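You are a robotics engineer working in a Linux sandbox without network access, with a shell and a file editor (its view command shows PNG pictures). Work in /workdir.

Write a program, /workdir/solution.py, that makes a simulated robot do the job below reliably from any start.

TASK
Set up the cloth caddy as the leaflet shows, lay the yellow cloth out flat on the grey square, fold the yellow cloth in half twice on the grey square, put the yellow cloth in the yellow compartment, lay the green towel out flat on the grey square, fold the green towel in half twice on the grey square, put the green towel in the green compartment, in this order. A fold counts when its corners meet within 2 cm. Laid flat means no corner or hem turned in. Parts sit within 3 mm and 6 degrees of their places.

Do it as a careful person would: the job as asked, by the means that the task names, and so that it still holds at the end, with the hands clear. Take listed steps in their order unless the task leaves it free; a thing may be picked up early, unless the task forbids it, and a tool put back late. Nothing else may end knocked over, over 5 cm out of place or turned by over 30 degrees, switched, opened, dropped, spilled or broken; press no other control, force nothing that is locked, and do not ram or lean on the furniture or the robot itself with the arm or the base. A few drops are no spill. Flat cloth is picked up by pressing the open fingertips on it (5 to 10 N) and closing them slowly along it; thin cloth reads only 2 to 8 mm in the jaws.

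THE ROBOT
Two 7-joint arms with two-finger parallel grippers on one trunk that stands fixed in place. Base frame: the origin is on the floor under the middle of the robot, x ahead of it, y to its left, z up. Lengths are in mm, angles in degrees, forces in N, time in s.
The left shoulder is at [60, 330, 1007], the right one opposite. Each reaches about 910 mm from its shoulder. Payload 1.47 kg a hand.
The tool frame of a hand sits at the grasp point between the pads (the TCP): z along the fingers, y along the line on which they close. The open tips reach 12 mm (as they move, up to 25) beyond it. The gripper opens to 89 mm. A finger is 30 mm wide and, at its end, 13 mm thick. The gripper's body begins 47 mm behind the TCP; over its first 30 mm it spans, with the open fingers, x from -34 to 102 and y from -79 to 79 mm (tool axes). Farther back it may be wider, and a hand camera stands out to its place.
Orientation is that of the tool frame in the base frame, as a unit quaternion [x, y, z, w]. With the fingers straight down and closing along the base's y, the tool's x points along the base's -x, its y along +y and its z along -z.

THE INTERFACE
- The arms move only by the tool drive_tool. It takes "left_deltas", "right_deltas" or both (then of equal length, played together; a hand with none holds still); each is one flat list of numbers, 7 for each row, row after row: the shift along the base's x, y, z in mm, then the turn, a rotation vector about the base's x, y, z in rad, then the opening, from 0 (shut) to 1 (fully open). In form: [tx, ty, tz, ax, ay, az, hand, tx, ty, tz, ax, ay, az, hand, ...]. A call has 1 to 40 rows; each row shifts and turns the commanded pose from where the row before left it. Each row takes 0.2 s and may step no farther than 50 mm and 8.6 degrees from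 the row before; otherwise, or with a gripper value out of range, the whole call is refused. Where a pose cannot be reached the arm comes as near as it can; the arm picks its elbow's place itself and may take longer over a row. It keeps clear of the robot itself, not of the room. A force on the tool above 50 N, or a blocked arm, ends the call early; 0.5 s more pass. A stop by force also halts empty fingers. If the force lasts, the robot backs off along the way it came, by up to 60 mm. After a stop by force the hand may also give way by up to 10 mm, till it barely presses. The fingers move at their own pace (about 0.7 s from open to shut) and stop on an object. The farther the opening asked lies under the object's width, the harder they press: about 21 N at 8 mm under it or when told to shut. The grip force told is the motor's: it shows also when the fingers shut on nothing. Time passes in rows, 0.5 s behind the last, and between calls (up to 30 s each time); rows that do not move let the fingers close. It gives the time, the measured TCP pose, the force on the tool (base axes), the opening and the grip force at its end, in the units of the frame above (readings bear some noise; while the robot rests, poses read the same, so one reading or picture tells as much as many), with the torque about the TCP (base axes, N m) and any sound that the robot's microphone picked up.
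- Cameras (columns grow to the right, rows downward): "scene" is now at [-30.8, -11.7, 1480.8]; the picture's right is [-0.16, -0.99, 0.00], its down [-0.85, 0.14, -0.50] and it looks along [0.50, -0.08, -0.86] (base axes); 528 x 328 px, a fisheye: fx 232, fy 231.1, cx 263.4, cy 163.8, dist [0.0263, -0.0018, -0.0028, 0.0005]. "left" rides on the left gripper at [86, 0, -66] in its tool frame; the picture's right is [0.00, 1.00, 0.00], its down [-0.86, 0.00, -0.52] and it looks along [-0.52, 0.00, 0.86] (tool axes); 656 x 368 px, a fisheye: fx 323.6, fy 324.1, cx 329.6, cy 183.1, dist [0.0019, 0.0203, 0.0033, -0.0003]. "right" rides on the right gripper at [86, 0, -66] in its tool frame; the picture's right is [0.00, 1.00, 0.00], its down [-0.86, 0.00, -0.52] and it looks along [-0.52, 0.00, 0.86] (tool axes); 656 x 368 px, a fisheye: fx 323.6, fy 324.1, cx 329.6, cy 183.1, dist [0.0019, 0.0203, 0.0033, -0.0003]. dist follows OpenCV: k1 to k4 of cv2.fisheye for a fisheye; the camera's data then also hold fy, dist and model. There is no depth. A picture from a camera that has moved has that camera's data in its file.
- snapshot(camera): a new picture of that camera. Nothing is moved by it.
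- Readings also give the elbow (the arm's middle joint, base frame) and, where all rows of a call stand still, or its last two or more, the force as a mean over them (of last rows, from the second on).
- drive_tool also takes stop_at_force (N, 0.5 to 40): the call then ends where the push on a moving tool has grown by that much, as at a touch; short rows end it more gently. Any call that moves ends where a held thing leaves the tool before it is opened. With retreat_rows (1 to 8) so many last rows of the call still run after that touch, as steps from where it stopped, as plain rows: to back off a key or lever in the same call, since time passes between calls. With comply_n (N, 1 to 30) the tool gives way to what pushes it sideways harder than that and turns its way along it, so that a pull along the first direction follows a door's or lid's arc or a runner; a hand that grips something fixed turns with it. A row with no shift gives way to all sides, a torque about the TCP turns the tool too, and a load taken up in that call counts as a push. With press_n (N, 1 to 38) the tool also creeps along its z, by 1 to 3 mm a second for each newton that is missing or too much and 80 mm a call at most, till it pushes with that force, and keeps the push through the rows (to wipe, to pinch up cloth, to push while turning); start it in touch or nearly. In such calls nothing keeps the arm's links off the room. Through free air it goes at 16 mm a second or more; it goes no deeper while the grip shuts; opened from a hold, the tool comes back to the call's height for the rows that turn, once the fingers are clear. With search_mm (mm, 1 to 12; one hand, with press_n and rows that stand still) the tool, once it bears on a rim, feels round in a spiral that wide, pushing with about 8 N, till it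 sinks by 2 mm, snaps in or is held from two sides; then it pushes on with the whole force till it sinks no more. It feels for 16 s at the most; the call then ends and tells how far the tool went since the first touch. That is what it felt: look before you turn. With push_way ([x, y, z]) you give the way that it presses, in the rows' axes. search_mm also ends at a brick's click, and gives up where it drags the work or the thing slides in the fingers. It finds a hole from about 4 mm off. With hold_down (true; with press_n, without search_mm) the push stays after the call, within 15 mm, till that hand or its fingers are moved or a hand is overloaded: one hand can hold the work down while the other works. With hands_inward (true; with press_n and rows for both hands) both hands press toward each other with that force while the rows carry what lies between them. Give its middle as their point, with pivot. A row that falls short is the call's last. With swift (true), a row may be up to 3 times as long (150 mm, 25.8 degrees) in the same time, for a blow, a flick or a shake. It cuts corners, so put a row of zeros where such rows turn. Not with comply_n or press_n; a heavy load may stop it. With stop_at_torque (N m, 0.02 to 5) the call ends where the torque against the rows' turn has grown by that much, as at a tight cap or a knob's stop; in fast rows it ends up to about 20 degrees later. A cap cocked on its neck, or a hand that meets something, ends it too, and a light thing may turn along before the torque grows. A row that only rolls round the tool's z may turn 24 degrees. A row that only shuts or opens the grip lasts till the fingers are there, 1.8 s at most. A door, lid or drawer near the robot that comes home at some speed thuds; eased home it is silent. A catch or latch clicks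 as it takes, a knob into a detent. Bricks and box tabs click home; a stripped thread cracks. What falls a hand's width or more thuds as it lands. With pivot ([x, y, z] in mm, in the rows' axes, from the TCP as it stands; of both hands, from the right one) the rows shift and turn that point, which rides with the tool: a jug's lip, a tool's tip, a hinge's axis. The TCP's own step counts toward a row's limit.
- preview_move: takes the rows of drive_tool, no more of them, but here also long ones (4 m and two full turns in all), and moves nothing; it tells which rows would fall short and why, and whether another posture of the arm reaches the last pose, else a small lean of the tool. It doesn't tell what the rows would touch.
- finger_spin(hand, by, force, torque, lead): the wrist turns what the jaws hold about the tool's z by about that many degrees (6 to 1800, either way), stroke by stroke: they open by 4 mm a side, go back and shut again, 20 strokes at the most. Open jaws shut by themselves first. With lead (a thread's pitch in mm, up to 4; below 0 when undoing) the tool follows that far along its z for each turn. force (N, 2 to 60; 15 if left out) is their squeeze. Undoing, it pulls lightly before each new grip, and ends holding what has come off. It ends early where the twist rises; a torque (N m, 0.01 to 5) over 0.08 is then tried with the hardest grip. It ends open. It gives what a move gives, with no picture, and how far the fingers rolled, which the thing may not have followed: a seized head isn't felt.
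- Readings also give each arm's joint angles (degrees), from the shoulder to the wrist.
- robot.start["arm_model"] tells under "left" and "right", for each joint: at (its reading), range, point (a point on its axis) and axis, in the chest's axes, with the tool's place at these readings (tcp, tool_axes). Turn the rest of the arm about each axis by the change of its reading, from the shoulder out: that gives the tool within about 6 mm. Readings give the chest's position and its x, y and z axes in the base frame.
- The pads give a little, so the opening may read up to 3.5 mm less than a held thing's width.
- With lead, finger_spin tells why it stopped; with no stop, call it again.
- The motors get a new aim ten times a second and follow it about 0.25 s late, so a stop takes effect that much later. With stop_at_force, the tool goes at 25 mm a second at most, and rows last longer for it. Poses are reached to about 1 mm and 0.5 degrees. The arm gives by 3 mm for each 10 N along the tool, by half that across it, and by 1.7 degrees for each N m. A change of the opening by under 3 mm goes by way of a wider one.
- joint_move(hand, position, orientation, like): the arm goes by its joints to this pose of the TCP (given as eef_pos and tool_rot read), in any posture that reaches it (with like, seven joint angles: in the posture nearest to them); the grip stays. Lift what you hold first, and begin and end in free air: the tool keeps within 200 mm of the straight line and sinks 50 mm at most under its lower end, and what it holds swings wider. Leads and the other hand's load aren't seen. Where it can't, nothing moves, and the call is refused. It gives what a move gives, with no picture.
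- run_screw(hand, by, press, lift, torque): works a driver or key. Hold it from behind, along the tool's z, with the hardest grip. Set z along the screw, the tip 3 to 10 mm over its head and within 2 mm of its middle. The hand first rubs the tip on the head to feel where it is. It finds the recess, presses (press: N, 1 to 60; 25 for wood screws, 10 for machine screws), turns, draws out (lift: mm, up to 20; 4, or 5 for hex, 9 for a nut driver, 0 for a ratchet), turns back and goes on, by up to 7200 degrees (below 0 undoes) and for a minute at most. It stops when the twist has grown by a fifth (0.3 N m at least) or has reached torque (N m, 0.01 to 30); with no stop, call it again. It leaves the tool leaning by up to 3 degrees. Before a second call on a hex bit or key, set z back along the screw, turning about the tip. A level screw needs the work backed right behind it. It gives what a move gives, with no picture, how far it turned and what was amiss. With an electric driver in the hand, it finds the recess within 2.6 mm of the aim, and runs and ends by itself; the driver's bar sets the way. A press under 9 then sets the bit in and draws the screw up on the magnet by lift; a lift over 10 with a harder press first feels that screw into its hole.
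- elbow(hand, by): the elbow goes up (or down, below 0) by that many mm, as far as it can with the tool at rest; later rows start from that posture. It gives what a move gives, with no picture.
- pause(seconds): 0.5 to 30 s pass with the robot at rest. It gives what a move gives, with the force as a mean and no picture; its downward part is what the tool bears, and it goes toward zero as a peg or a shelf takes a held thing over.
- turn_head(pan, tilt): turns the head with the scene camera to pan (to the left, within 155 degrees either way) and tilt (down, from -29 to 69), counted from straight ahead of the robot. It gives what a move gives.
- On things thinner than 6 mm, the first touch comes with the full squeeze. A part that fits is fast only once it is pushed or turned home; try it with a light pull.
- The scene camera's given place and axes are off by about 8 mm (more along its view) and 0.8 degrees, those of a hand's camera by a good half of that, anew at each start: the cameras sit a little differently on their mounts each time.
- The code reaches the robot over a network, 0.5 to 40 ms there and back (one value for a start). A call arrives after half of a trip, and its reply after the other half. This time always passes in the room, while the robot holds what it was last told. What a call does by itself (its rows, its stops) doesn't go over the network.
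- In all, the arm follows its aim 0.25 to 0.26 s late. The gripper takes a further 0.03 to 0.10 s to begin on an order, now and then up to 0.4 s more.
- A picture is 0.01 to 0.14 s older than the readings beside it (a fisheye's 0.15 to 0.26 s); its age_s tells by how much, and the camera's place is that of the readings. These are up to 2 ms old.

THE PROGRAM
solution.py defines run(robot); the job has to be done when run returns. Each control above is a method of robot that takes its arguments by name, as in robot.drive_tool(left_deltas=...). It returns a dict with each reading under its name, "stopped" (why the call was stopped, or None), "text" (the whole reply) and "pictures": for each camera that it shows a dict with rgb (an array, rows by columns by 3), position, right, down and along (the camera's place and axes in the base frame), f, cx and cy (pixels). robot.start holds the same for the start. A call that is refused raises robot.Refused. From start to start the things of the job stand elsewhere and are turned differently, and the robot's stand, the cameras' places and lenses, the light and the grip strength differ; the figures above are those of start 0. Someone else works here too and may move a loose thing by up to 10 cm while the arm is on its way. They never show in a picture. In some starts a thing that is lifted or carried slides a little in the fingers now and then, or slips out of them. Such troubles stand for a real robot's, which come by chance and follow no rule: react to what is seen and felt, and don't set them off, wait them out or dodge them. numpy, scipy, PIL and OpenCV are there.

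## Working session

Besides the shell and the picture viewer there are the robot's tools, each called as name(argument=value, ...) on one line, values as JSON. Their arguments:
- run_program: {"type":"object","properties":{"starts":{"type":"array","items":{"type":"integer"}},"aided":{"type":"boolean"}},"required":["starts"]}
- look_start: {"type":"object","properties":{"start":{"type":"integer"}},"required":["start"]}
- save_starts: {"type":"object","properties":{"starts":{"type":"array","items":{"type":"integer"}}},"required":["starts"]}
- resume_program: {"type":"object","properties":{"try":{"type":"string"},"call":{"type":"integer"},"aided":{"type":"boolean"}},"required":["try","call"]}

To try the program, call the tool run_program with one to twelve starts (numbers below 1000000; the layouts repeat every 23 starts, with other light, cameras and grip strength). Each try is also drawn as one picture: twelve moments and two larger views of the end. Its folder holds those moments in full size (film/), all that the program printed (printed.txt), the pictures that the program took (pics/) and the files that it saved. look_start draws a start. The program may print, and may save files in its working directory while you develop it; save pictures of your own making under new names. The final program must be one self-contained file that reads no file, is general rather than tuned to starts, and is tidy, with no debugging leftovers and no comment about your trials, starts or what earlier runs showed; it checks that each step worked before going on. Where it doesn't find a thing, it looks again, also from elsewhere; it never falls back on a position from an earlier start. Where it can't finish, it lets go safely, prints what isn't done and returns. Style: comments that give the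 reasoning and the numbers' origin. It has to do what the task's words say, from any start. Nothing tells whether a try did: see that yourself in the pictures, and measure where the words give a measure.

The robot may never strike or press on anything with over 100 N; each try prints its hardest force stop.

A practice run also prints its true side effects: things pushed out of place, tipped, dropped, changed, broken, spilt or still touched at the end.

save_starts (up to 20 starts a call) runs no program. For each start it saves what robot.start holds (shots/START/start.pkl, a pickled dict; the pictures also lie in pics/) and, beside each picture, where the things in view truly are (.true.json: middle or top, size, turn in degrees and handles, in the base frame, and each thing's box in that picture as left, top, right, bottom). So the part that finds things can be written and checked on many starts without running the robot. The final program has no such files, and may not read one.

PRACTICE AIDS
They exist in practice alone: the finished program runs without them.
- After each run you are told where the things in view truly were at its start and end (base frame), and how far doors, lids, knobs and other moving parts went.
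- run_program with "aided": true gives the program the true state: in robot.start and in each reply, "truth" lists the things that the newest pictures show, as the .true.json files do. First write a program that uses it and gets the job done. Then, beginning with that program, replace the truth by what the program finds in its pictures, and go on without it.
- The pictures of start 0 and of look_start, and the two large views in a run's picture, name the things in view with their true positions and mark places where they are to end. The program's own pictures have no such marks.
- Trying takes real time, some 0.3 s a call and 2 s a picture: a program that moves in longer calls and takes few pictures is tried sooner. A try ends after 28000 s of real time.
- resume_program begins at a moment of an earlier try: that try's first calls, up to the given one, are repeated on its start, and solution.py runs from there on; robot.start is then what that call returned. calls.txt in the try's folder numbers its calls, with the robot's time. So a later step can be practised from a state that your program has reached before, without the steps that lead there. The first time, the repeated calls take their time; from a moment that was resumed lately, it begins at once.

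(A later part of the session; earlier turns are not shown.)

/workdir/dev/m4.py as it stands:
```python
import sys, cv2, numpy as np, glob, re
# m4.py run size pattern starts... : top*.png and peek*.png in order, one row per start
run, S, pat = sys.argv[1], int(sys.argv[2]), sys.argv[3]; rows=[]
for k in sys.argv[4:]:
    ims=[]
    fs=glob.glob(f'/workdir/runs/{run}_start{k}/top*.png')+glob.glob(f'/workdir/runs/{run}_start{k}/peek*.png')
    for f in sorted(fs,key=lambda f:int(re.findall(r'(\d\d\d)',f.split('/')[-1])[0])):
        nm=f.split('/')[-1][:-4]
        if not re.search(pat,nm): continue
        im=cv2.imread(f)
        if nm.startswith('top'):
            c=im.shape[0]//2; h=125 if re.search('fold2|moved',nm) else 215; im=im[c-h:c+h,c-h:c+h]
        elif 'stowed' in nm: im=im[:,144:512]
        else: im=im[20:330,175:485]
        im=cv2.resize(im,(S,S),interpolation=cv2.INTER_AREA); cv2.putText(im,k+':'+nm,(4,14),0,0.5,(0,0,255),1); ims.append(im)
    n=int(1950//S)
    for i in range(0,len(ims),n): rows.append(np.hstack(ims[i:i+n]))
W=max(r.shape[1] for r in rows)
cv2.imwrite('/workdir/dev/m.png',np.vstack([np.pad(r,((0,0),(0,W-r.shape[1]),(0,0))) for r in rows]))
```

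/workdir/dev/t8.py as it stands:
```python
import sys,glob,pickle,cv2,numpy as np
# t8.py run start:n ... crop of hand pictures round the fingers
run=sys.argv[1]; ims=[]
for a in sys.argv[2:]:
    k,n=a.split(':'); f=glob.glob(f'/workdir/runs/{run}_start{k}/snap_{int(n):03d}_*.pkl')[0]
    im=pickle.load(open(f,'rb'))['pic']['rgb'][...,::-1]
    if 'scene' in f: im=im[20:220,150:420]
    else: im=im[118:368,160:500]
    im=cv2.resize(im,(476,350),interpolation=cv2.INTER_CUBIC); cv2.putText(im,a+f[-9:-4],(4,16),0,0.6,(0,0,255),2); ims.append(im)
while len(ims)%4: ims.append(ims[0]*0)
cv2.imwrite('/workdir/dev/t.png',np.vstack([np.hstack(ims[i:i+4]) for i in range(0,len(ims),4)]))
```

View /workdir/dev/m.png

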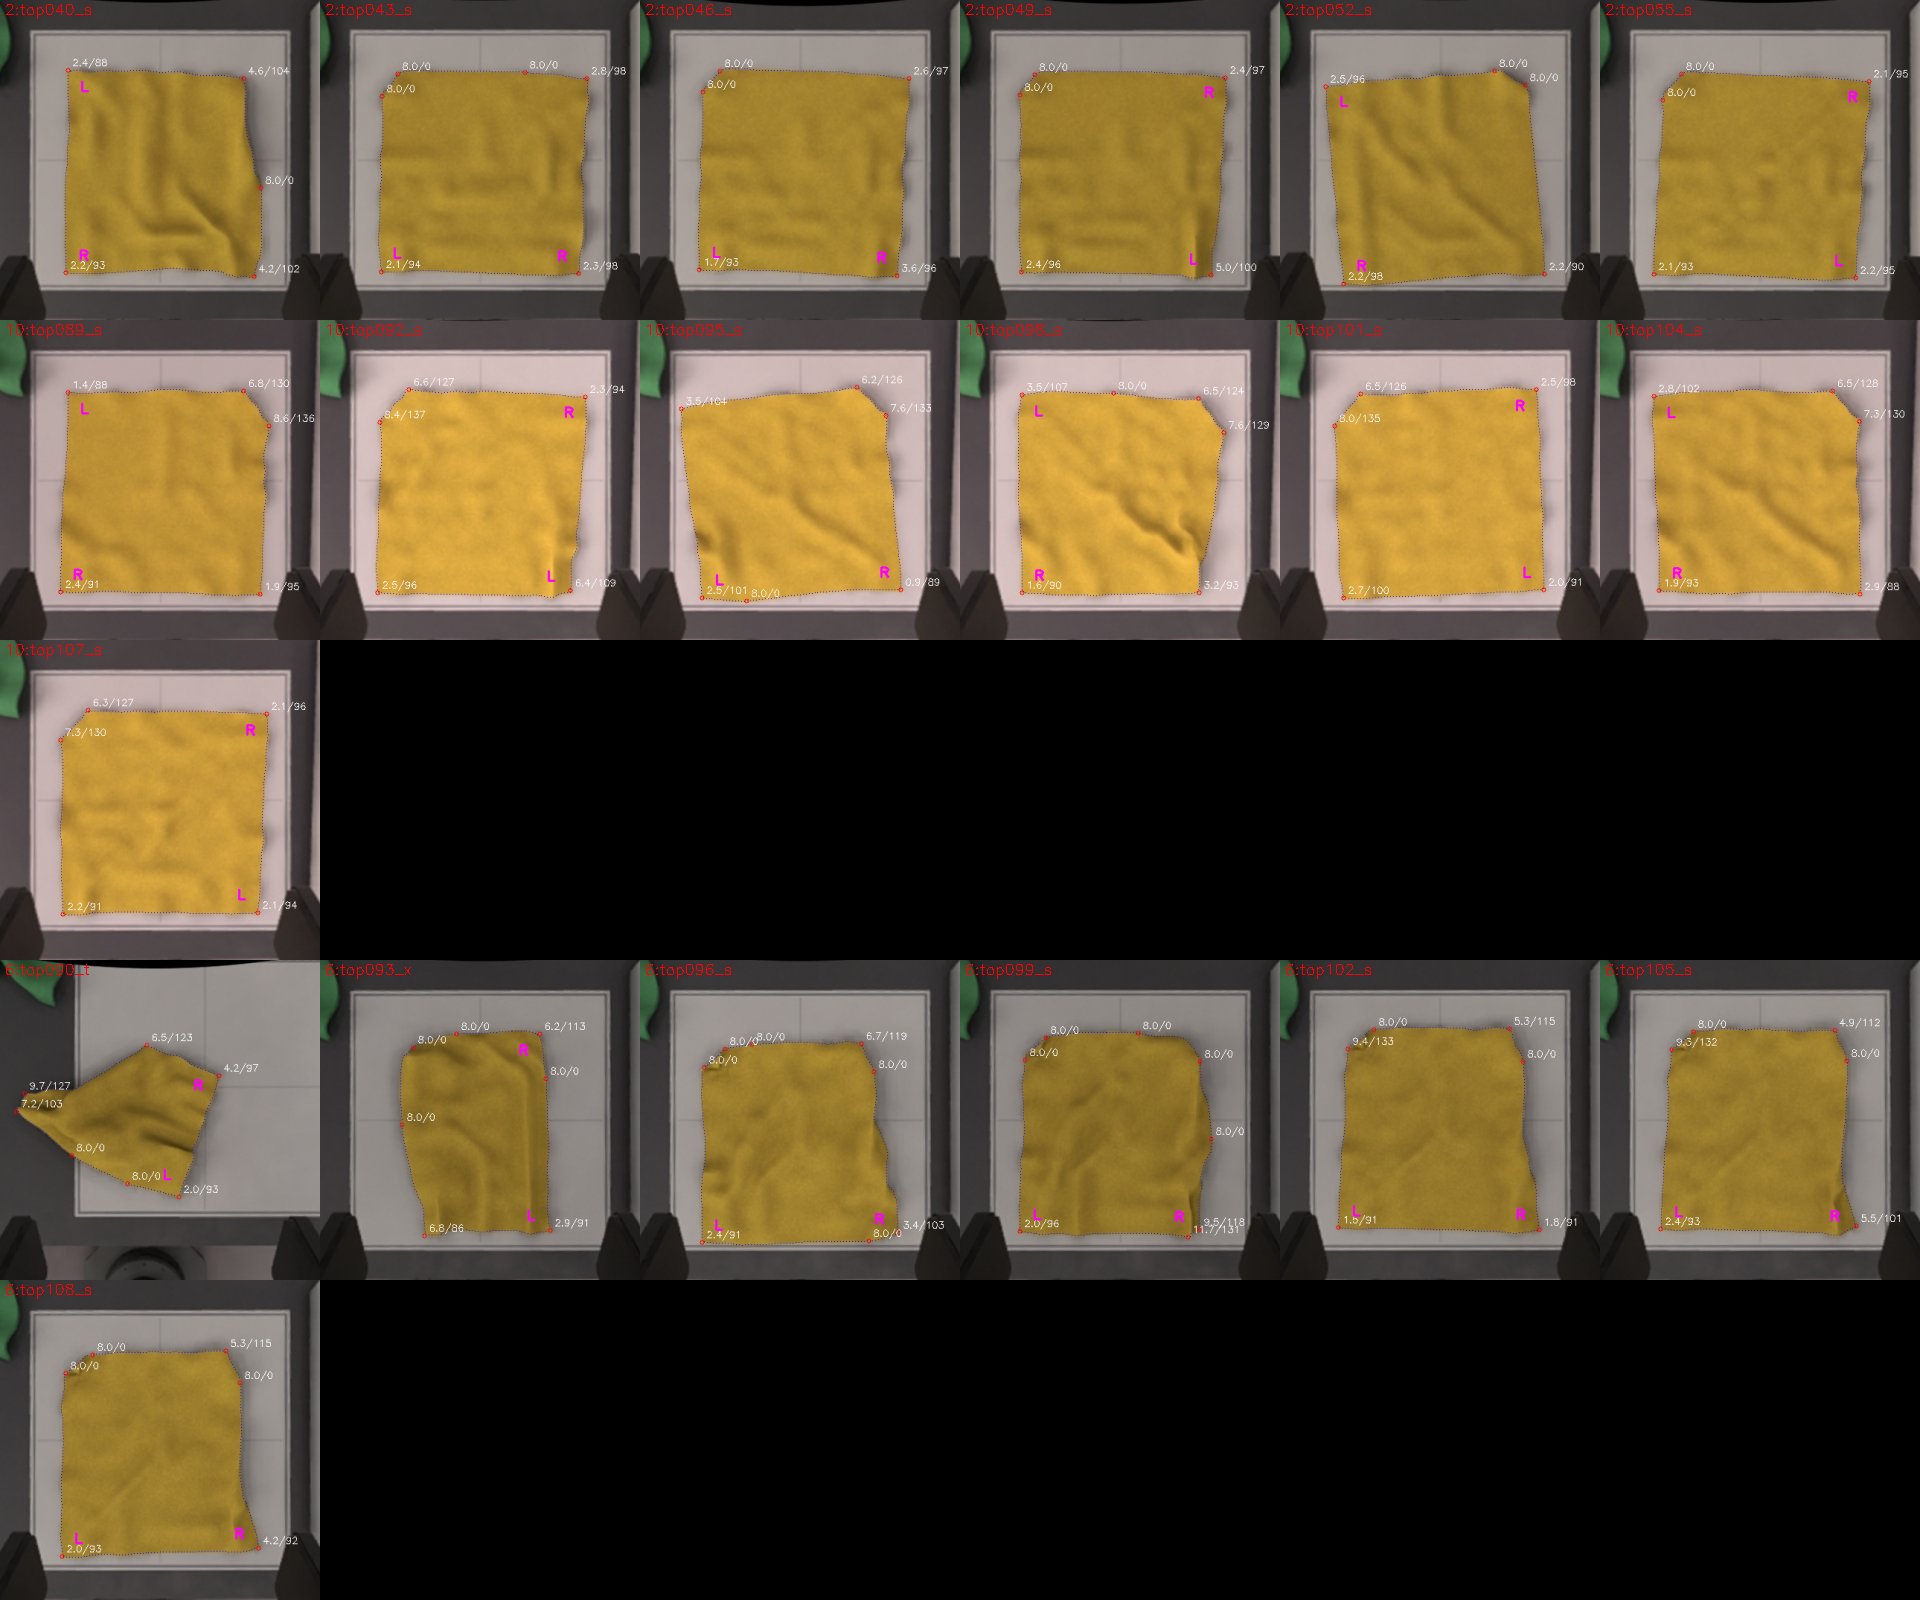

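```bash
cd /workdir; for k in 0 2 4 6 8 10 1 3 5 7 9 11; do echo == $k; grep -E -A9 "VARIANT" runs/022_start$k/log.txt | grep -E "VARIANT|pinch|hang|fold2|failed" | sed -E 's/\[[^]]*\] \[[^]]*\] //; s/look [0-9]+fold2 t [0-9.]+ //; s/centre \[[^]]*\]//' | tr '\n' ' ' | sed 's/VARIANT/\nV/g' | cut -c1-330; echo; done; python3 dev/m4.py 022 320 'fold2' 0 2 4 6 8 10
```

```text
== 0

V {'inset': 30, 'force': 14}   pinch left 52 open 3.2 3.2   pinch right 52 open 4.9 3.2   hang 3.2 2.5 cover 0.26  sides [132.1, 138.9, 116.9, 146.5] fill 1.1 seams 266 oblong [148.5, 141.3, 178.0] 
V {'shift': 6, 'inset': 14, 'force': 10, 'lean': 14, 'off': 4}   pinch left 52 open 4.8 4.8   pinch right 52 open 2.6 2.6   hang 4.2 2.6 cover 0.25  sides [127.0, 130.9, 128.7, 134.5] fill 1.12 seams 28 oblong [141.0, 139.0, 180.0]   pack hang 8.7 

== 2

V {'inset': 30, 'jaw': 78, 'force': 14, 'off': 4}   pinch left 78 open 6.7 5.6   pinch right 52 open 5.1 5.1   hang 5.4 5.1 cover 0.25  sides [133.7, 134.5, 134.6, 134.0] fill 1.04 seams 0 oblong [139.0, 137.0, 0.0] 

== 4

V {'inset': 42, 'force': 14, 'off': 4}   pinch left 52 open 6.3 2.2   pinch right 52 open 2.7 2.7   hang 2.2 2.4 cover 0.26  sides [130.9, 123.3, 117.6, 135.4] fill 1.21 seams 946 oblong [154.4, 142.9, 102.1] 
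V {'inset': 30, 'force': 14}   pinch left 52 open 5.7 5.2   pinch right 52 open 5.2 4.9   hang 5.2 4.5 cover 0.25  sides [133.5, 134.5, 135.1, 135.4] fill 1.04 seams 0 oblong [139.0, 137.0, 0.0] 

== 6

V {'shift': 4, 'inset': 22, 'force': 12, 'off': 4}   pinch left 52 open 9.2 8.8   pinch right 52 open 10.5 10.5   hang 6.5 10.5 cover 0.26  sides [127.4, 131.3, 132.7, 128.6] fill 1.15 seams 286 oblong [145.1, 140.5, 1.2] 

== 8

V {'shift': 4, 'inset': 30, 'force': 14, 'jaw': 70}   pinch left 70 open 4.0 4.0   pinch right 52 open 6.4 5.3   hang 4.0 4.6 cover 0.26  sides [124.7, 136.5, 134.2, 131.2] fill 1.16 seams 718 oblong [148.4, 147.7, 90.7] 
V {'inset': 42, 'force': 14, 'off': 4}   pinch left 52 open 4.9 4.9   pinch right 52 open 6.5 4.7   hang 4.9 4.7 cover 0.28  sides [149.4, 146.7, 128.8, 118.5] fill 1.16 seams 402 oblong [170.6, 150.7, 97.1] 

== 10

V {'inset': 24, 'jaw': 84, 'force': 10, 'lean': 6, 'off': 4}   pinch left 84 open 4.6 4.6   pinch right 52 open 5.8 3.6   hang 4.6 3.6 cover 0.27  sides [131.9, 141.1, 130.0, 125.2] fill 1.16 seams 445 oblong [154.5, 144.3, 98.3]   pinch left 46.0 open 7.6 4.6 

== 1

V {'inset': 30, 'force': 14}   pinch left 60 open 8.2 5.3   pinch right 60 open 9.4 9.0   hang 5.0 8.6 cover 0.3  sides [107.0, 142.9, 127.3, 180.9] fill 1.21 seams 546 oblong [181.3, 151.5, 168.4] 
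V {'shift': 6, 'inset': 14, 'force': 10, 'lean': 14, 'off': 4}   pinch left 60 open 8.9 6.4   pinch right 60 open 13.3 12.6   hang 5.7 12.6 cover 0.28  sides [121.2, 123.6, 126.8, 171.3] fill 1.19 seams 830 oblong [172.5, 144.6, 172.9] 

== 3

V {'inset': 30, 'jaw': 78, 'force': 14, 'off': 4}   pinch left 78 open 11.4 10.8   pinch right 60 open 10.2 10.2   hang 10.3 9.8 cover 0.27  sides [139.3, 137.2, 135.4, 135.8] fill 1.09 seams 273 oblong [147.6, 141.6, 0.8]   pinch left 54.0 open 12.6 10.6 
V {'inset': 34, 'force': 22, 'off': 4}   pinch left 60 open 14.0 12.8   pinch right 60 open 11.2 10.8   hang 12.7 9.4 cover 0.27  sides [123.1, 137.7, 134.3, 150.8] fill 1.11 seams 387 oblong [152.7, 142.5, 175.6] 

== 5

V {'inset': 42, 'force': 14, 'off': 4}   pinch left 60 open 11.5 10.2   pinch right 60 open 13.5 12.8   hang 10.1 12.8 cover 0.28  sides [117.2, 124.7, 130.2, 160.0] fill 1.21 seams 1200 oblong [160.4, 148.5, 170.2] 
V {'inset': 30, 'force': 14}   pinch left 60 open 9.6 9.3   pinch right 60 open 9.6 9.6   hang 8.4 9.2 cover 0.27  sides [140.0, 135.2, 135.3, 140.0] fill 1.07 seams 25 oblong [146.4, 142.3, 176.9]   pack hang 10.4 

== 7

V {'shift': 4, 'inset': 22, 'force': 12, 'off': 4}   pinch left 60 open 12.7 12.1   pinch right 60 open 10.7 9.9   hang 11.9 9.5 cover 0.27  sides [121.2, 136.3, 131.8, 148.5] fill 1.14 seams 497 oblong [152.6, 143.3, 2.5]   pinch left 54.0 open 9.5 8.7 
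V {'inset': 30, 'jaw': 78, 'force': 14, 'off': 4}   pinch left 78 open 10.4 10.4   pinch right 60 open 10.2 10.0   hang 10.4 9.6 cover 0.27  sides [139.7, 138.6, 135.7, 136.7] fill 1.08 seams 83 oblong [145.2, 143.6, 1.3]   pack hang 12.2 

== 9

V {'shift': 4, 'inset': 30, 'force': 14, 'jaw': 70}   pinch left 70 open 10.0 9.6   pinch right 60 open 13.0 12.7   hang 8.7 9.0 cover 0.29  sides [125.8, 148.0, 135.2, 141.2] fill 1.15 seams 706 oblong [158.6, 152.1, 97.5] 
V {'inset': 42, 'force': 14, 'off': 4}   pinch left 60 open 13.9 13.3   pinch right 60 open 9.1 9.1   hang 13.3 8.3 cover 0.27  sides [124.9, 122.4, 129.4, 157.4] fill 1.18 seams 762 oblong [159.4, 142.4, 175.2] 

== 11

V {'inset': 24, 'jaw': 84, 'force': 10, 'lean': 6, 'off': 4}   pinch left 84 open 13.0 11.8   pinch right 60 open 11.0 11.0   hang 11.7 10.3 cover 0.23  sides [179.0, 73.4, 163.5, 60.1] fill 1.55 seams 402 oblong [183.5, 135.7, 92.7] 
V {'shift': 4, 'inset': 22, 'force': 12, 'off': 4}   pinch left 60 open 12.7 12.8   pinch right 60 open 10.6 9.9   hang 12.1 9.7 cover 0.28  sides [128.5, 136.9, 128.6, 148.2] fill 1.15 seams 815 oblong [153.7, 149.8, 1.3]   pack hang 10.2 
```

View /workdir/dev/m.png

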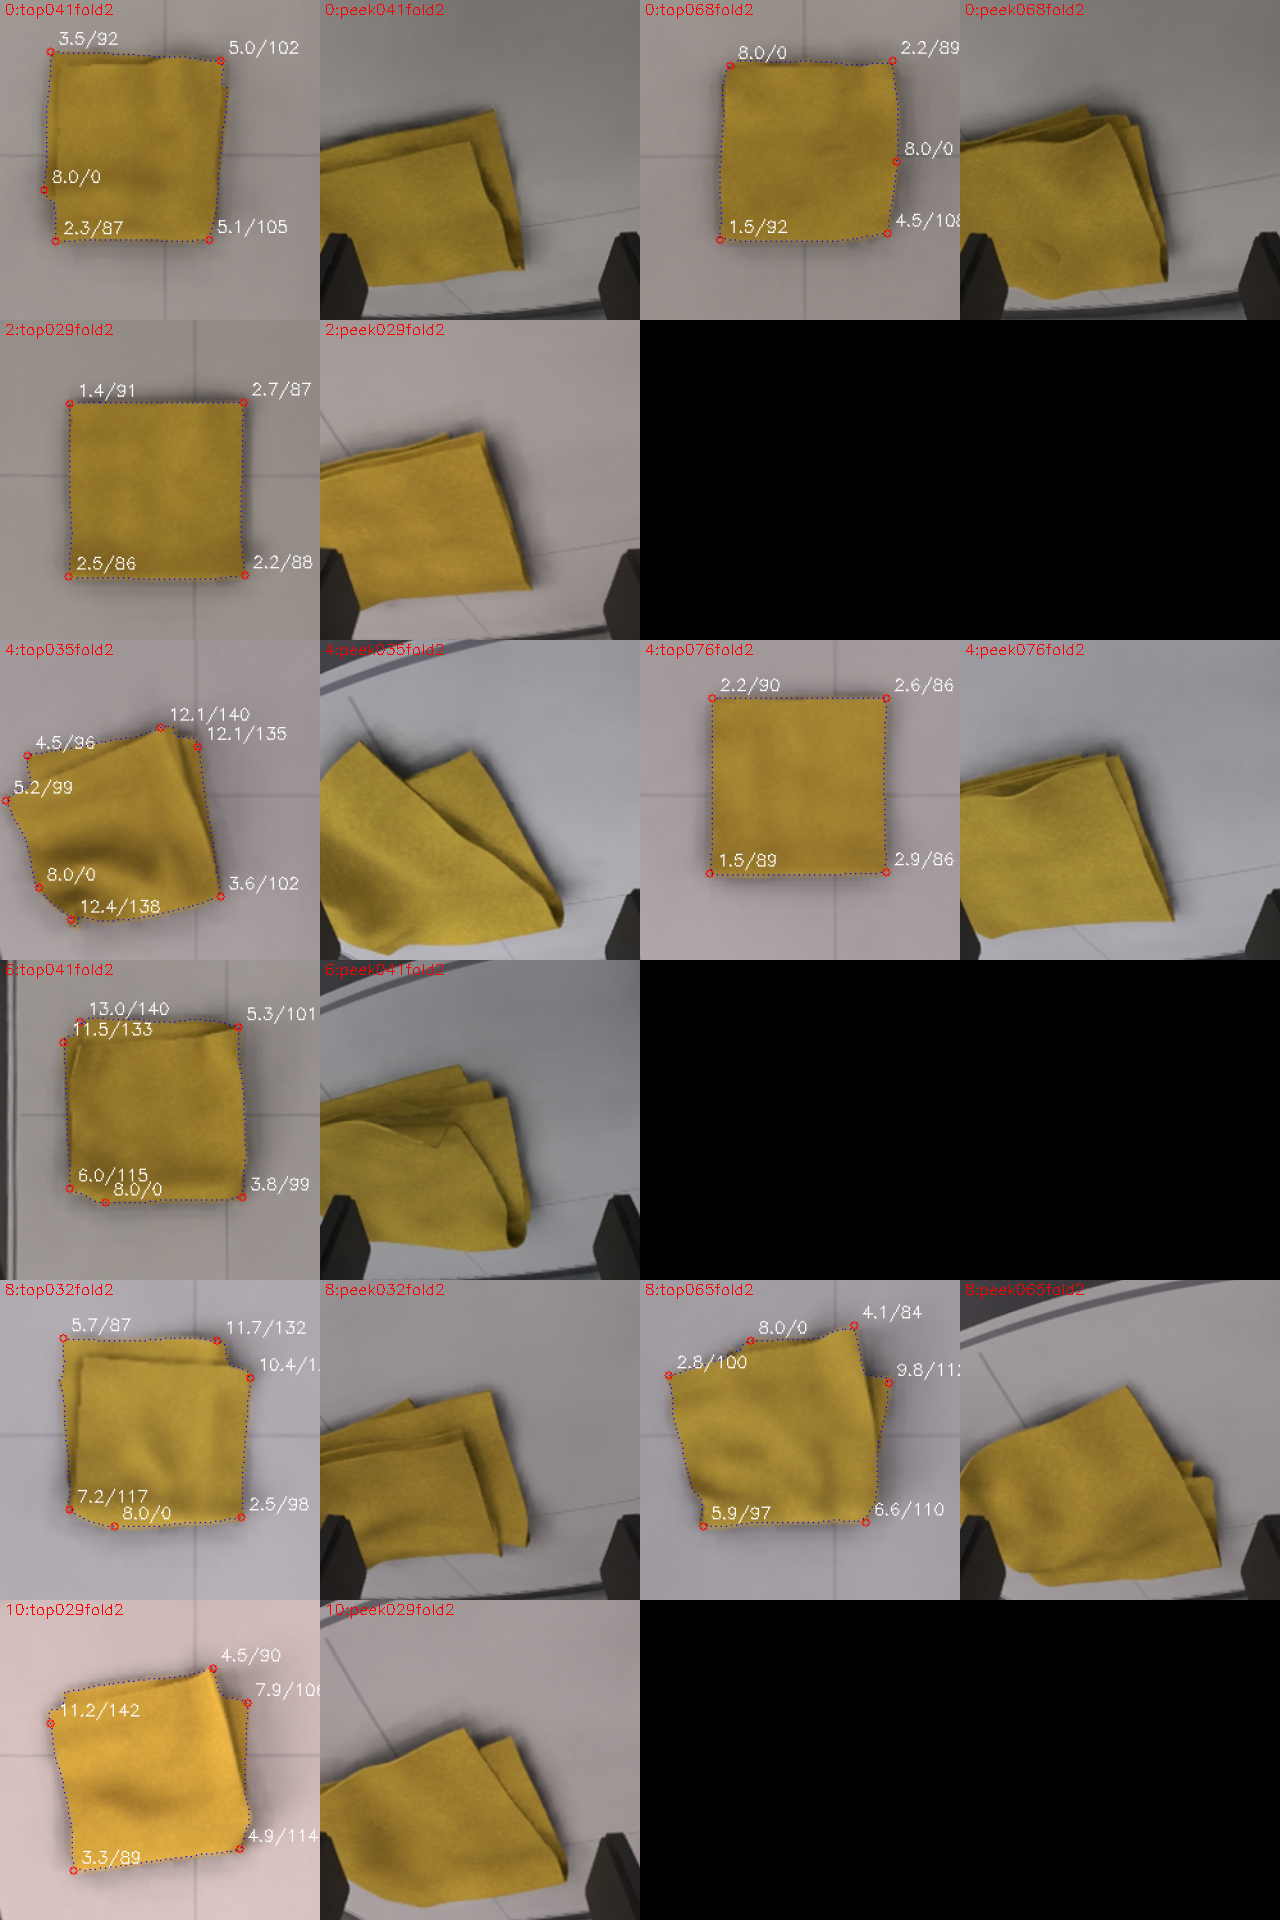

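```bash
cd /workdir; python3 dev/m4.py 022 270 'fold2|stowed' 1 3 5 7 9 11
```

```text
(no output)
```

View /workdir/dev/m.png

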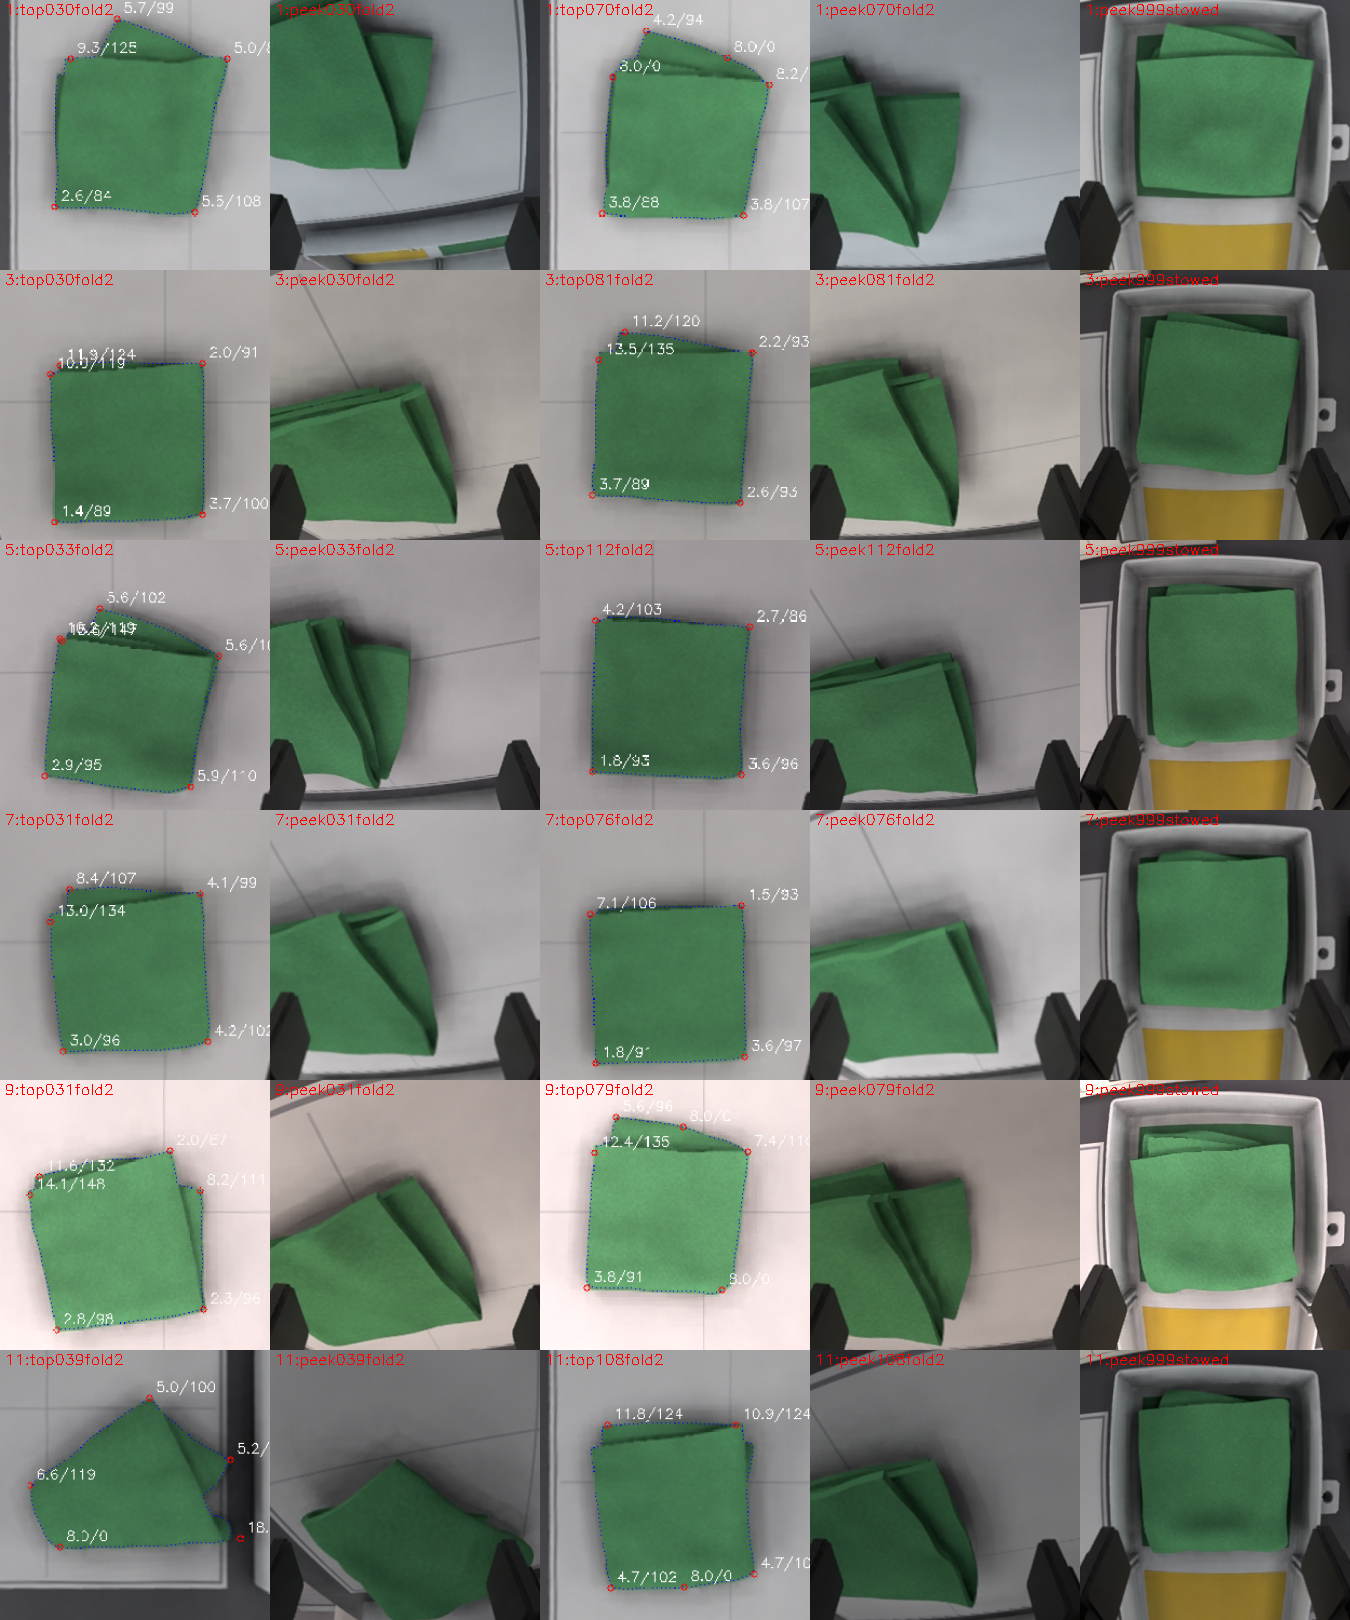

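```bash
cd /workdir; for k in 0 2 4 6 8 10 1 3 5 7 9 11; do grep -E "fold1 t|  pack " runs/022_start$k/log.txt | sed -E "s/^look /$k /; s/centre \[[^]]*\]//; s/ t [0-9.]+//" | cut -c1-150; done; grep -h -E "untwist|SHORT|STOP" runs/022_start*/log.txt | cut -c1-190 | head -40; python3 dev/m4.py 022 320 '(06[5-9]|07[0-9])fold2|stowed' 0 4 8
```

```text
0 035fold1 cover 0.5  sides [132.9, 273.4, 131.9, 274.9] fill 1.05 seams 13 oblong [279.3, 138.4, 140.3]
0 062fold1 cover 0.49  sides [112.5, 274.2, 130.8, 266.4] fill 1.13 seams 66 oblong [278.9, 137.7, 140.2]
  pack scoop [572.1, -6.7, 27.7] [267.6, 4.7, -0.2] 44 open 12.0 8.7
  pack hang 8.7
2 023fold1 cover 0.5  sides [133.6, 273.2, 133.7, 270.5] fill 1.04 seams 2 oblong [278.1, 139.8, 140.0]
4 029fold1 cover 0.49  sides [133.9, 272.6, 132.9, 268.1] fill 1.04 seams 0 oblong [276.4, 137.5, 139.7]
4 070fold1 cover 0.5  sides [132.6, 274.7, 132.9, 272.7] fill 1.05 seams 0 oblong [279.6, 138.7, 140.9]
  pack scoop [580.1, -25.1, 27.6] [269.6, 4.7, -0.0] 44 open 12.8 12.8
  pack hang 12.8
6 035fold1 cover 0.5  sides [117.0, 271.6, 126.9, 285.0] fill 1.12 seams 94 oblong [288.0, 138.1, 141.3]
8 026fold1 cover 0.5  sides [129.0, 273.6, 132.9, 267.9] fill 1.06 seams 122 oblong [281.8, 137.8, 138.9]
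8 059fold1 cover 0.49  sides [133.4, 272.9, 129.5, 261.6] fill 1.06 seams 9 oblong [276.0, 146.2, 139.4]
  pack scoop [571.1, -10.0, 27.8] [277.8, 4.7, 0.6] 44 open 7.4 3.4
  pack hang 3.3
10 023fold1 cover 0.5  sides [133.5, 275.3, 134.9, 273.4] fill 1.04 seams 2 oblong [279.3, 139.3, 139.9]
1 024fold1 cover 0.51  sides [135.1, 279.1, 136.0, 276.2] fill 1.03 seams 0 oblong [282.3, 142.2, 140.7]
1 064fold1 cover 0.51  sides [135.9, 270.2, 135.1, 278.1] fill 1.04 seams 0 oblong [279.6, 142.8, 141.8]
  pack scoop [554.5, -53.7, 36.6] [257.9, 9.0, -1.9] 44 open 10.5 9.6
  pack hang 8.8
3 024fold1 cover 0.51  sides [135.1, 278.4, 137.9, 275.9] fill 1.03 seams 0 oblong [281.6, 142.1, 140.7]
3 075fold1 cover 0.51  sides [130.9, 281.6, 136.9, 277.3] fill 1.04 seams 0 oblong [284.2, 141.9, 140.1]
  pack scoop [542.7, -22.5, 35.4] [263.2, 9.1, -1.1] 44 open 11.4 9.7
  pack hang 9.3
5 027fold1 cover 0.51  sides [137.6, 276.6, 137.7, 275.4] fill 1.02 seams 0 oblong [280.3, 144.1, 139.4]
5 106fold1 cover 0.52  sides [138.8, 276.3, 136.1, 277.2] fill 1.03 seams 0 oblong [279.6, 145.0, 139.5]
  pack scoop [537.4, 31.2, 34.6] [267.4, 9.2, -0.4] 44 open 11.8 10.9
  pack hang 10.4
7 025fold1 cover 0.51  sides [136.8, 277.4, 128.8, 274.2] fill 1.05 seams 0 oblong [281.2, 140.6, 139.3]
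7 070fold1 cover 0.51  sides [136.9, 280.3, 129.9, 272.6] fill 1.05 seams 0 oblong [282.5, 141.9, 139.5]
  pack scoop [522.7, -20.5, 35.0] [271.8, 9.2, 0.3] 44 open 12.8 12.5
  pack hang 12.2
9 025fold1 cover 0.52  sides [138.8, 278.5, 137.0, 275.4] fill 1.02 seams 0 oblong [281.6, 143.8, 139.7]
9 073fold1 cover 0.51  sides [137.0, 283.4, 133.8, 274.8] fill 1.03 seams 0 oblong [285.5, 141.3, 139.5]
  pack scoop [561.0, -15.6, 34.8] [261.5, 9.1, -1.4] 44 open 13.6 12.4
  pack hang 10.6
11 032fold1 cover 0.52  sides [137.0, 277.2, 138.0, 275.3] fill 1.03 seams 0 oblong [279.8, 145.4, 139.3]
11 102fold1 cover 0.51  sides [135.1, 275.3, 131.8, 270.5] fill 1.06 seams 915 oblong [281.8, 141.0, 140.4]
  pack scoop [537.8, -54.1, 34.3] [273.5, 9.2, 0.6] 44 open 12.0 11.1
  pack hang 10.2
   untwist left [135.3, 21.7, -150.3, 131.5, 10.7, 68.8, -10.9] [-10.9, -19.0, 0.0, 130.5, 0.2, 68.6, -1.1]
   untwist right [157.9, -16.0, -113.3, 116.0, -51.3, 45.6, 74.6] [87.1, 9.4, -49.9, 117.8, -18.8, 34.7, 52.5]
   untwist right [61.3, -41.8, -56.4, 128.7, -34.3, 79.6, 30.0] [-10.8, -18.9, 0.0, 130.5, 0.1, 68.6, -0.9]
   untwist left [-18.6, -17.0, 52.3, 123.7, -4.5, 43.1, 37.8] [-1.8, -12.8, 37.3, 123.2, -12.8, 44.0, 43.8]
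   untwist left [-19.6, -21.9, 59.7, 122.5, 0.2, 46.5, 41.8] [-7.1, -15.8, 49.9, 122.4, -10.3, 46.9, 49.6]
   untwist left [135.7, 22.2, -150.4, 131.9, 11.5, 68.2, -10.7] [-11.0, -19.1, 0.2, 130.7, 0.1, 68.5, -0.7]
   untwist right [109.2, 18.9, -73.9, 120.5, -0.8, 30.6, 40.4] [86.9, 9.1, -49.6, 118.1, -19.8, 34.4, 53.5]
   untwist left [-118.8, 36.1, 147.0, 139.2, -42.3, 52.4, 50.1] [21.8, -29.8, -0.4, 141.2, -15.6, 42.3, 30.3]
   untwist right [58.2, -38.6, -55.5, 128.7, -31.4, 77.7, 26.6] [-10.3, -19.1, -0.3, 130.7, -0.1, 68.5, -0.4]
   untwist right [-47.9, -30.4, 68.9, 121.6, 23.7, 44.3, 12.1] [-8.8, -10.9, 37.4, 122.3, -10.6, 41.2, 35.9]
   SHORT 120 left [502.5, 96.1, 170.0] [270.0, 35.0, -11.0] [499.0, 98.7, 158.4] 0.74 [124.9, 15.5, -86.8, 144.6, 55.8, 1.4, 77.9]
   untwist left [135.3, 22.5, -150.0, 130.6, 11.9, 69.5, -10.7] [-10.9, -19.0, 0.2, 130.6, 0.1, 68.4, -0.6]
   untwist right [121.5, 27.7, -91.0, 126.6, 21.2, 30.1, 21.0] [45.4, 0.7, -11.2, 124.4, -28.6, 33.7, 55.2]
   SHORT 125 left [700.4, -52.4, 63.8] [255.0, -4.7, -17.4] [691.4, -37.7, 148.2] 2.37 [22.2, 69.8, 12.0, 23.4, 5.8, 83.9, 98.3]
   SHORT 127 left [691.4, -37.7, 248.2] [252.7, -4.5, -16.8] [690.0, -35.5, 158.7] 0.16 [22.5, 70.9, 12.0, 19.5, 5.7, 86.5, 98.6]
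   untwist left [-21.2, -12.0, 54.9, 120.5, -9.7, 43.1, 41.1] [-9.9, -9.3, 44.7, 119.6, -14.5, 44.4, 44.2]
   untwist left [134.6, 22.8, -149.5, 131.6, 11.4, 68.9, -10.8] [-11.0, -19.0, 0.3, 130.6, 0.0, 68.6, -0.8]
   untwist right [120.7, 32.2, -91.2, 125.6, 29.1, 32.2, 14.9] [38.8, 0.7, -4.4, 124.3, -29.2, 34.1, 55.9]
   SHORT 346 left [430.0, 400.0, 260.0] [190.0, 0.0, 0.0] [427.7, 403.9, 246.6] 0.26 [-19.4, -19.3, 7.2, 133.0, 2.7, 65.9, -3.7]
   untwist left [134.6, 22.7, -149.6, 132.0, 11.5, 68.1, -10.9] [-11.2, -19.2, 0.4, 130.8, 0.1, 68.3, -0.9]
   untwist right [117.4, 28.0, -85.6, 122.8, 19.7, 31.7, 24.1] [38.7, 3.5, -2.0, 120.9, -29.8, 35.5, 58.4]
   untwist left [-79.8, 25.5, 126.0, 124.6, -49.7, 58.2, 67.7] [-2.6, -17.4, 35.9, 127.2, -8.3, 42.9, 39.2]
   untwist left [-50.1, -43.7, 75.3, 117.1, 35.2, 51.8, 14.4] [-3.4, -7.6, 43.6, 118.2, -18.3, 46.4, 51.1]
   untwist left [-27.9, -11.1, 66.4, 117.3, -11.8, 45.5, 47.2] [-3.5, -5.9, 44.3, 116.6, -20.0, 46.9, 52.5]
   untwist right [140.3, -47.0, -74.5, 110.8, -73.4, 80.0, 78.9] [2.9, -3.3, 35.2, 115.1, -21.7, 46.4, 50.6]
   untwist left [-32.6, -40.0, 59.2, 130.6, 27.8, 47.3, 13.0] [-1.6, -22.4, 35.0, 131.0, -4.5, 43.4, 36.9]
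   untwist left [-29.9, -47.9, 63.1, 127.8, 32.5, 53.8, 19.3] [-1.2, -23.8, 44.5, 128.8, -4.4, 47.1, 46.5]
   untwist left [-36.2, -16.0, 73.3, 117.2, -3.8, 44.8, 41.7] [-3.0, -5.4, 44.8, 116.0, -20.8, 47.7, 53.4]
   STOP 340 stopped in row 3 (right hand): the held thing left the tool; the commanded pose is now the measured one
   STOP 347 stopped in row 1 (right hand): the held thing left the tool; the commanded pose is now the measured one
   untwist left [-10.1, -6.4, 51.1, 116.8, -18.6, 46.8, 52.1] [-10.1, -6.2, 51.3, 116.2, -19.2, 47.1, 52.6]
   untwist left [-72.9, -33.3, 50.9, 129.5, 26.3, 74.5, -24.4] [-10.9, -19.0, 0.3, 130.5, -0.1, 68.6, -0.6]
   untwist left [-134.1, 30.2, 132.4, 129.7, -22.5, 73.3, 19.4] [-11.6, -19.2, 0.8, 130.8, 0.4, 68.3, -1.2]
   untwist right [109.7, 32.1, -130.6, 129.8, 24.9, 73.6, -22.9] [-10.2, -19.3, -0.5, 130.9, -0.1, 68.2, -0.7]
   untwist left [-94.3, -29.9, 95.4, 108.2, 39.8, 39.1, -14.1] [-13.5, 6.6, 26.8, 109.3, -17.8, 33.6, 24.3]
   STOP 113 stopped in row 1 (left hand): the held thing left the tool; the commanded pose is now the measured one
   untwist right [-34.7, -18.0, 60.5, 122.6, 3.6, 40.1, 26.1] [-8.7, -10.6, 37.2, 122.1, -11.1, 41.3, 36.4]
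   SHORT 156 left [618.2, -39.2, 189.5] [270.0, -0.0, -11.0] [648.7, -53.2, 154.8] 41.02 [28.9, 68.6, 3.5, 21.7, 6.6, 91.8, 79.3]
   SHORT 156 right [618.2, -142.5, 189.5] [90.0, 0.0, 11.0] [582.5, -128.9, 181.5] 40.59 [-3.2, 14.5, 24.1, 110.7, -0.4, 47.0, 150.6]
   untwist left [137.0, 22.1, -152.0, 130.9, 10.8, 68.7, -10.2] [-11.4, -18.8, 0.5, 130.5, 0.2, 68.6, -0.9]
```

View /workdir/dev/m.png

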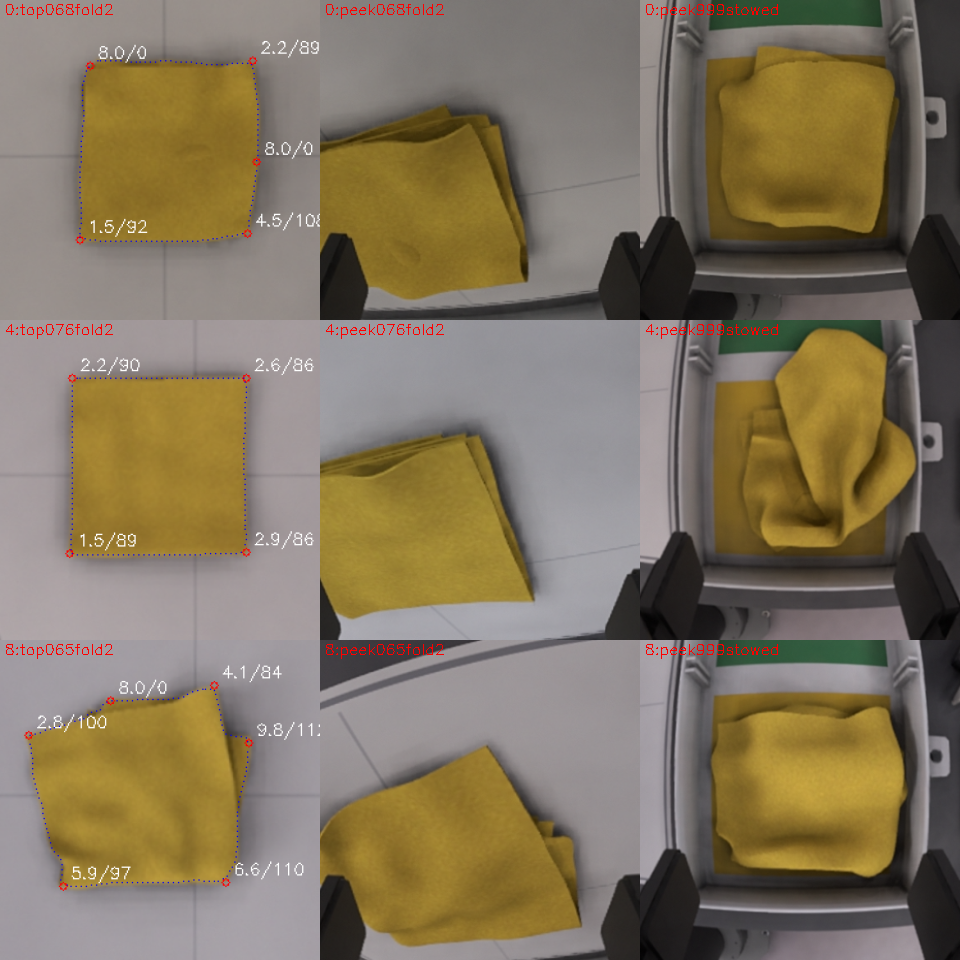

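```bash
cd /workdir; ls runs/022_start4/snap_0[78]* runs/022_start0/snap_0[67]* runs/022_start8/snap_06* runs/022_start7/snap_0[78]*| tr '\n' ' '; tail -8 runs/022_start4/log.txt
```

```text
runs/022_start0/snap_060_right.pkl runs/022_start0/snap_061_scene.pkl runs/022_start0/snap_062_right.pkl runs/022_start0/snap_063_left.pkl runs/022_start0/snap_064_right.pkl runs/022_start0/snap_065_left.pkl runs/022_start0/snap_066_right.pkl runs/022_start0/snap_067_scene.pkl runs/022_start0/snap_068_right.pkl runs/022_start0/snap_070_right.pkl runs/022_start0/snap_071_scene.pkl runs/022_start0/snap_072_right.pkl runs/022_start4/snap_070_right.pkl runs/022_start4/snap_071_left.pkl runs/022_start4/snap_072_right.pkl runs/022_start4/snap_073_left.pkl runs/022_start4/snap_074_right.pkl runs/022_start4/snap_075_scene.pkl runs/022_start4/snap_076_right.pkl runs/022_start4/snap_078_right.pkl runs/022_start4/snap_079_scene.pkl runs/022_start4/snap_080_right.pkl runs/022_start7/snap_070_right.pkl runs/022_start7/snap_071_left.pkl runs/022_start7/snap_072_right.pkl runs/022_start7/snap_073_left.pkl runs/022_start7/snap_074_right.pkl runs/022_start7/snap_075_scene.pkl runs/022_start7/snap_076_right.pkl runs/022_start7/snap_078_right.pkl runs/022_start7/snap_079_scene.pkl runs/022_start7/snap_080_right.pkl runs/022_start8/snap_060_left.pkl runs/022_start8/snap_061_right.pkl runs/022_start8/snap_062_left.pkl runs/022_start8/snap_063_right.pkl runs/022_start8/snap_064_scene.pkl runs/022_start8/snap_065_right.pkl runs/022_start8/snap_067_right.pkl runs/022_start8/snap_068_scene.pkl runs/022_start8/snap_069_right.pkl   pinch right [573.9, -79.1, 28.6] [50.9, 7.6, 9.3] 52 open 5.2 4.9
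  hang 5.2 4.5
   untwist left [135.8, 21.8, -150.9, 130.2, 11.3, 69.5, -10.5] [-11.3, -19.2, 0.6, 130.9, 0.1, 68.3, -0.6]
   untwist right [116.8, 26.8, -84.7, 122.7, 16.9, 31.2, 25.9] [38.6, 3.4, -1.9, 120.9, -29.5, 35.5, 57.9]
look 076fold2 t 762.9 cover 0.25 centre [611.5, -26.3] sides [133.5, 134.5, 135.1, 135.4] fill 1.04 seams 0 oblong [139.0, 137.0, 0.0]
STOW {'kind': 'scoop', 'jaw': 44, 'inset': -4}
  pack scoop [580.1, -25.1, 27.6] [269.6, 4.7, -0.0] 44 open 12.8 12.8
  pack hang 12.8
```

```bash
cd /workdir; python3 dev/t8.py 022 4:78 4:79 0:70 0:71 8:67 8:68 7:78 7:79 4:73 4:74 4:75 0:67
```

```text
(no output)
```

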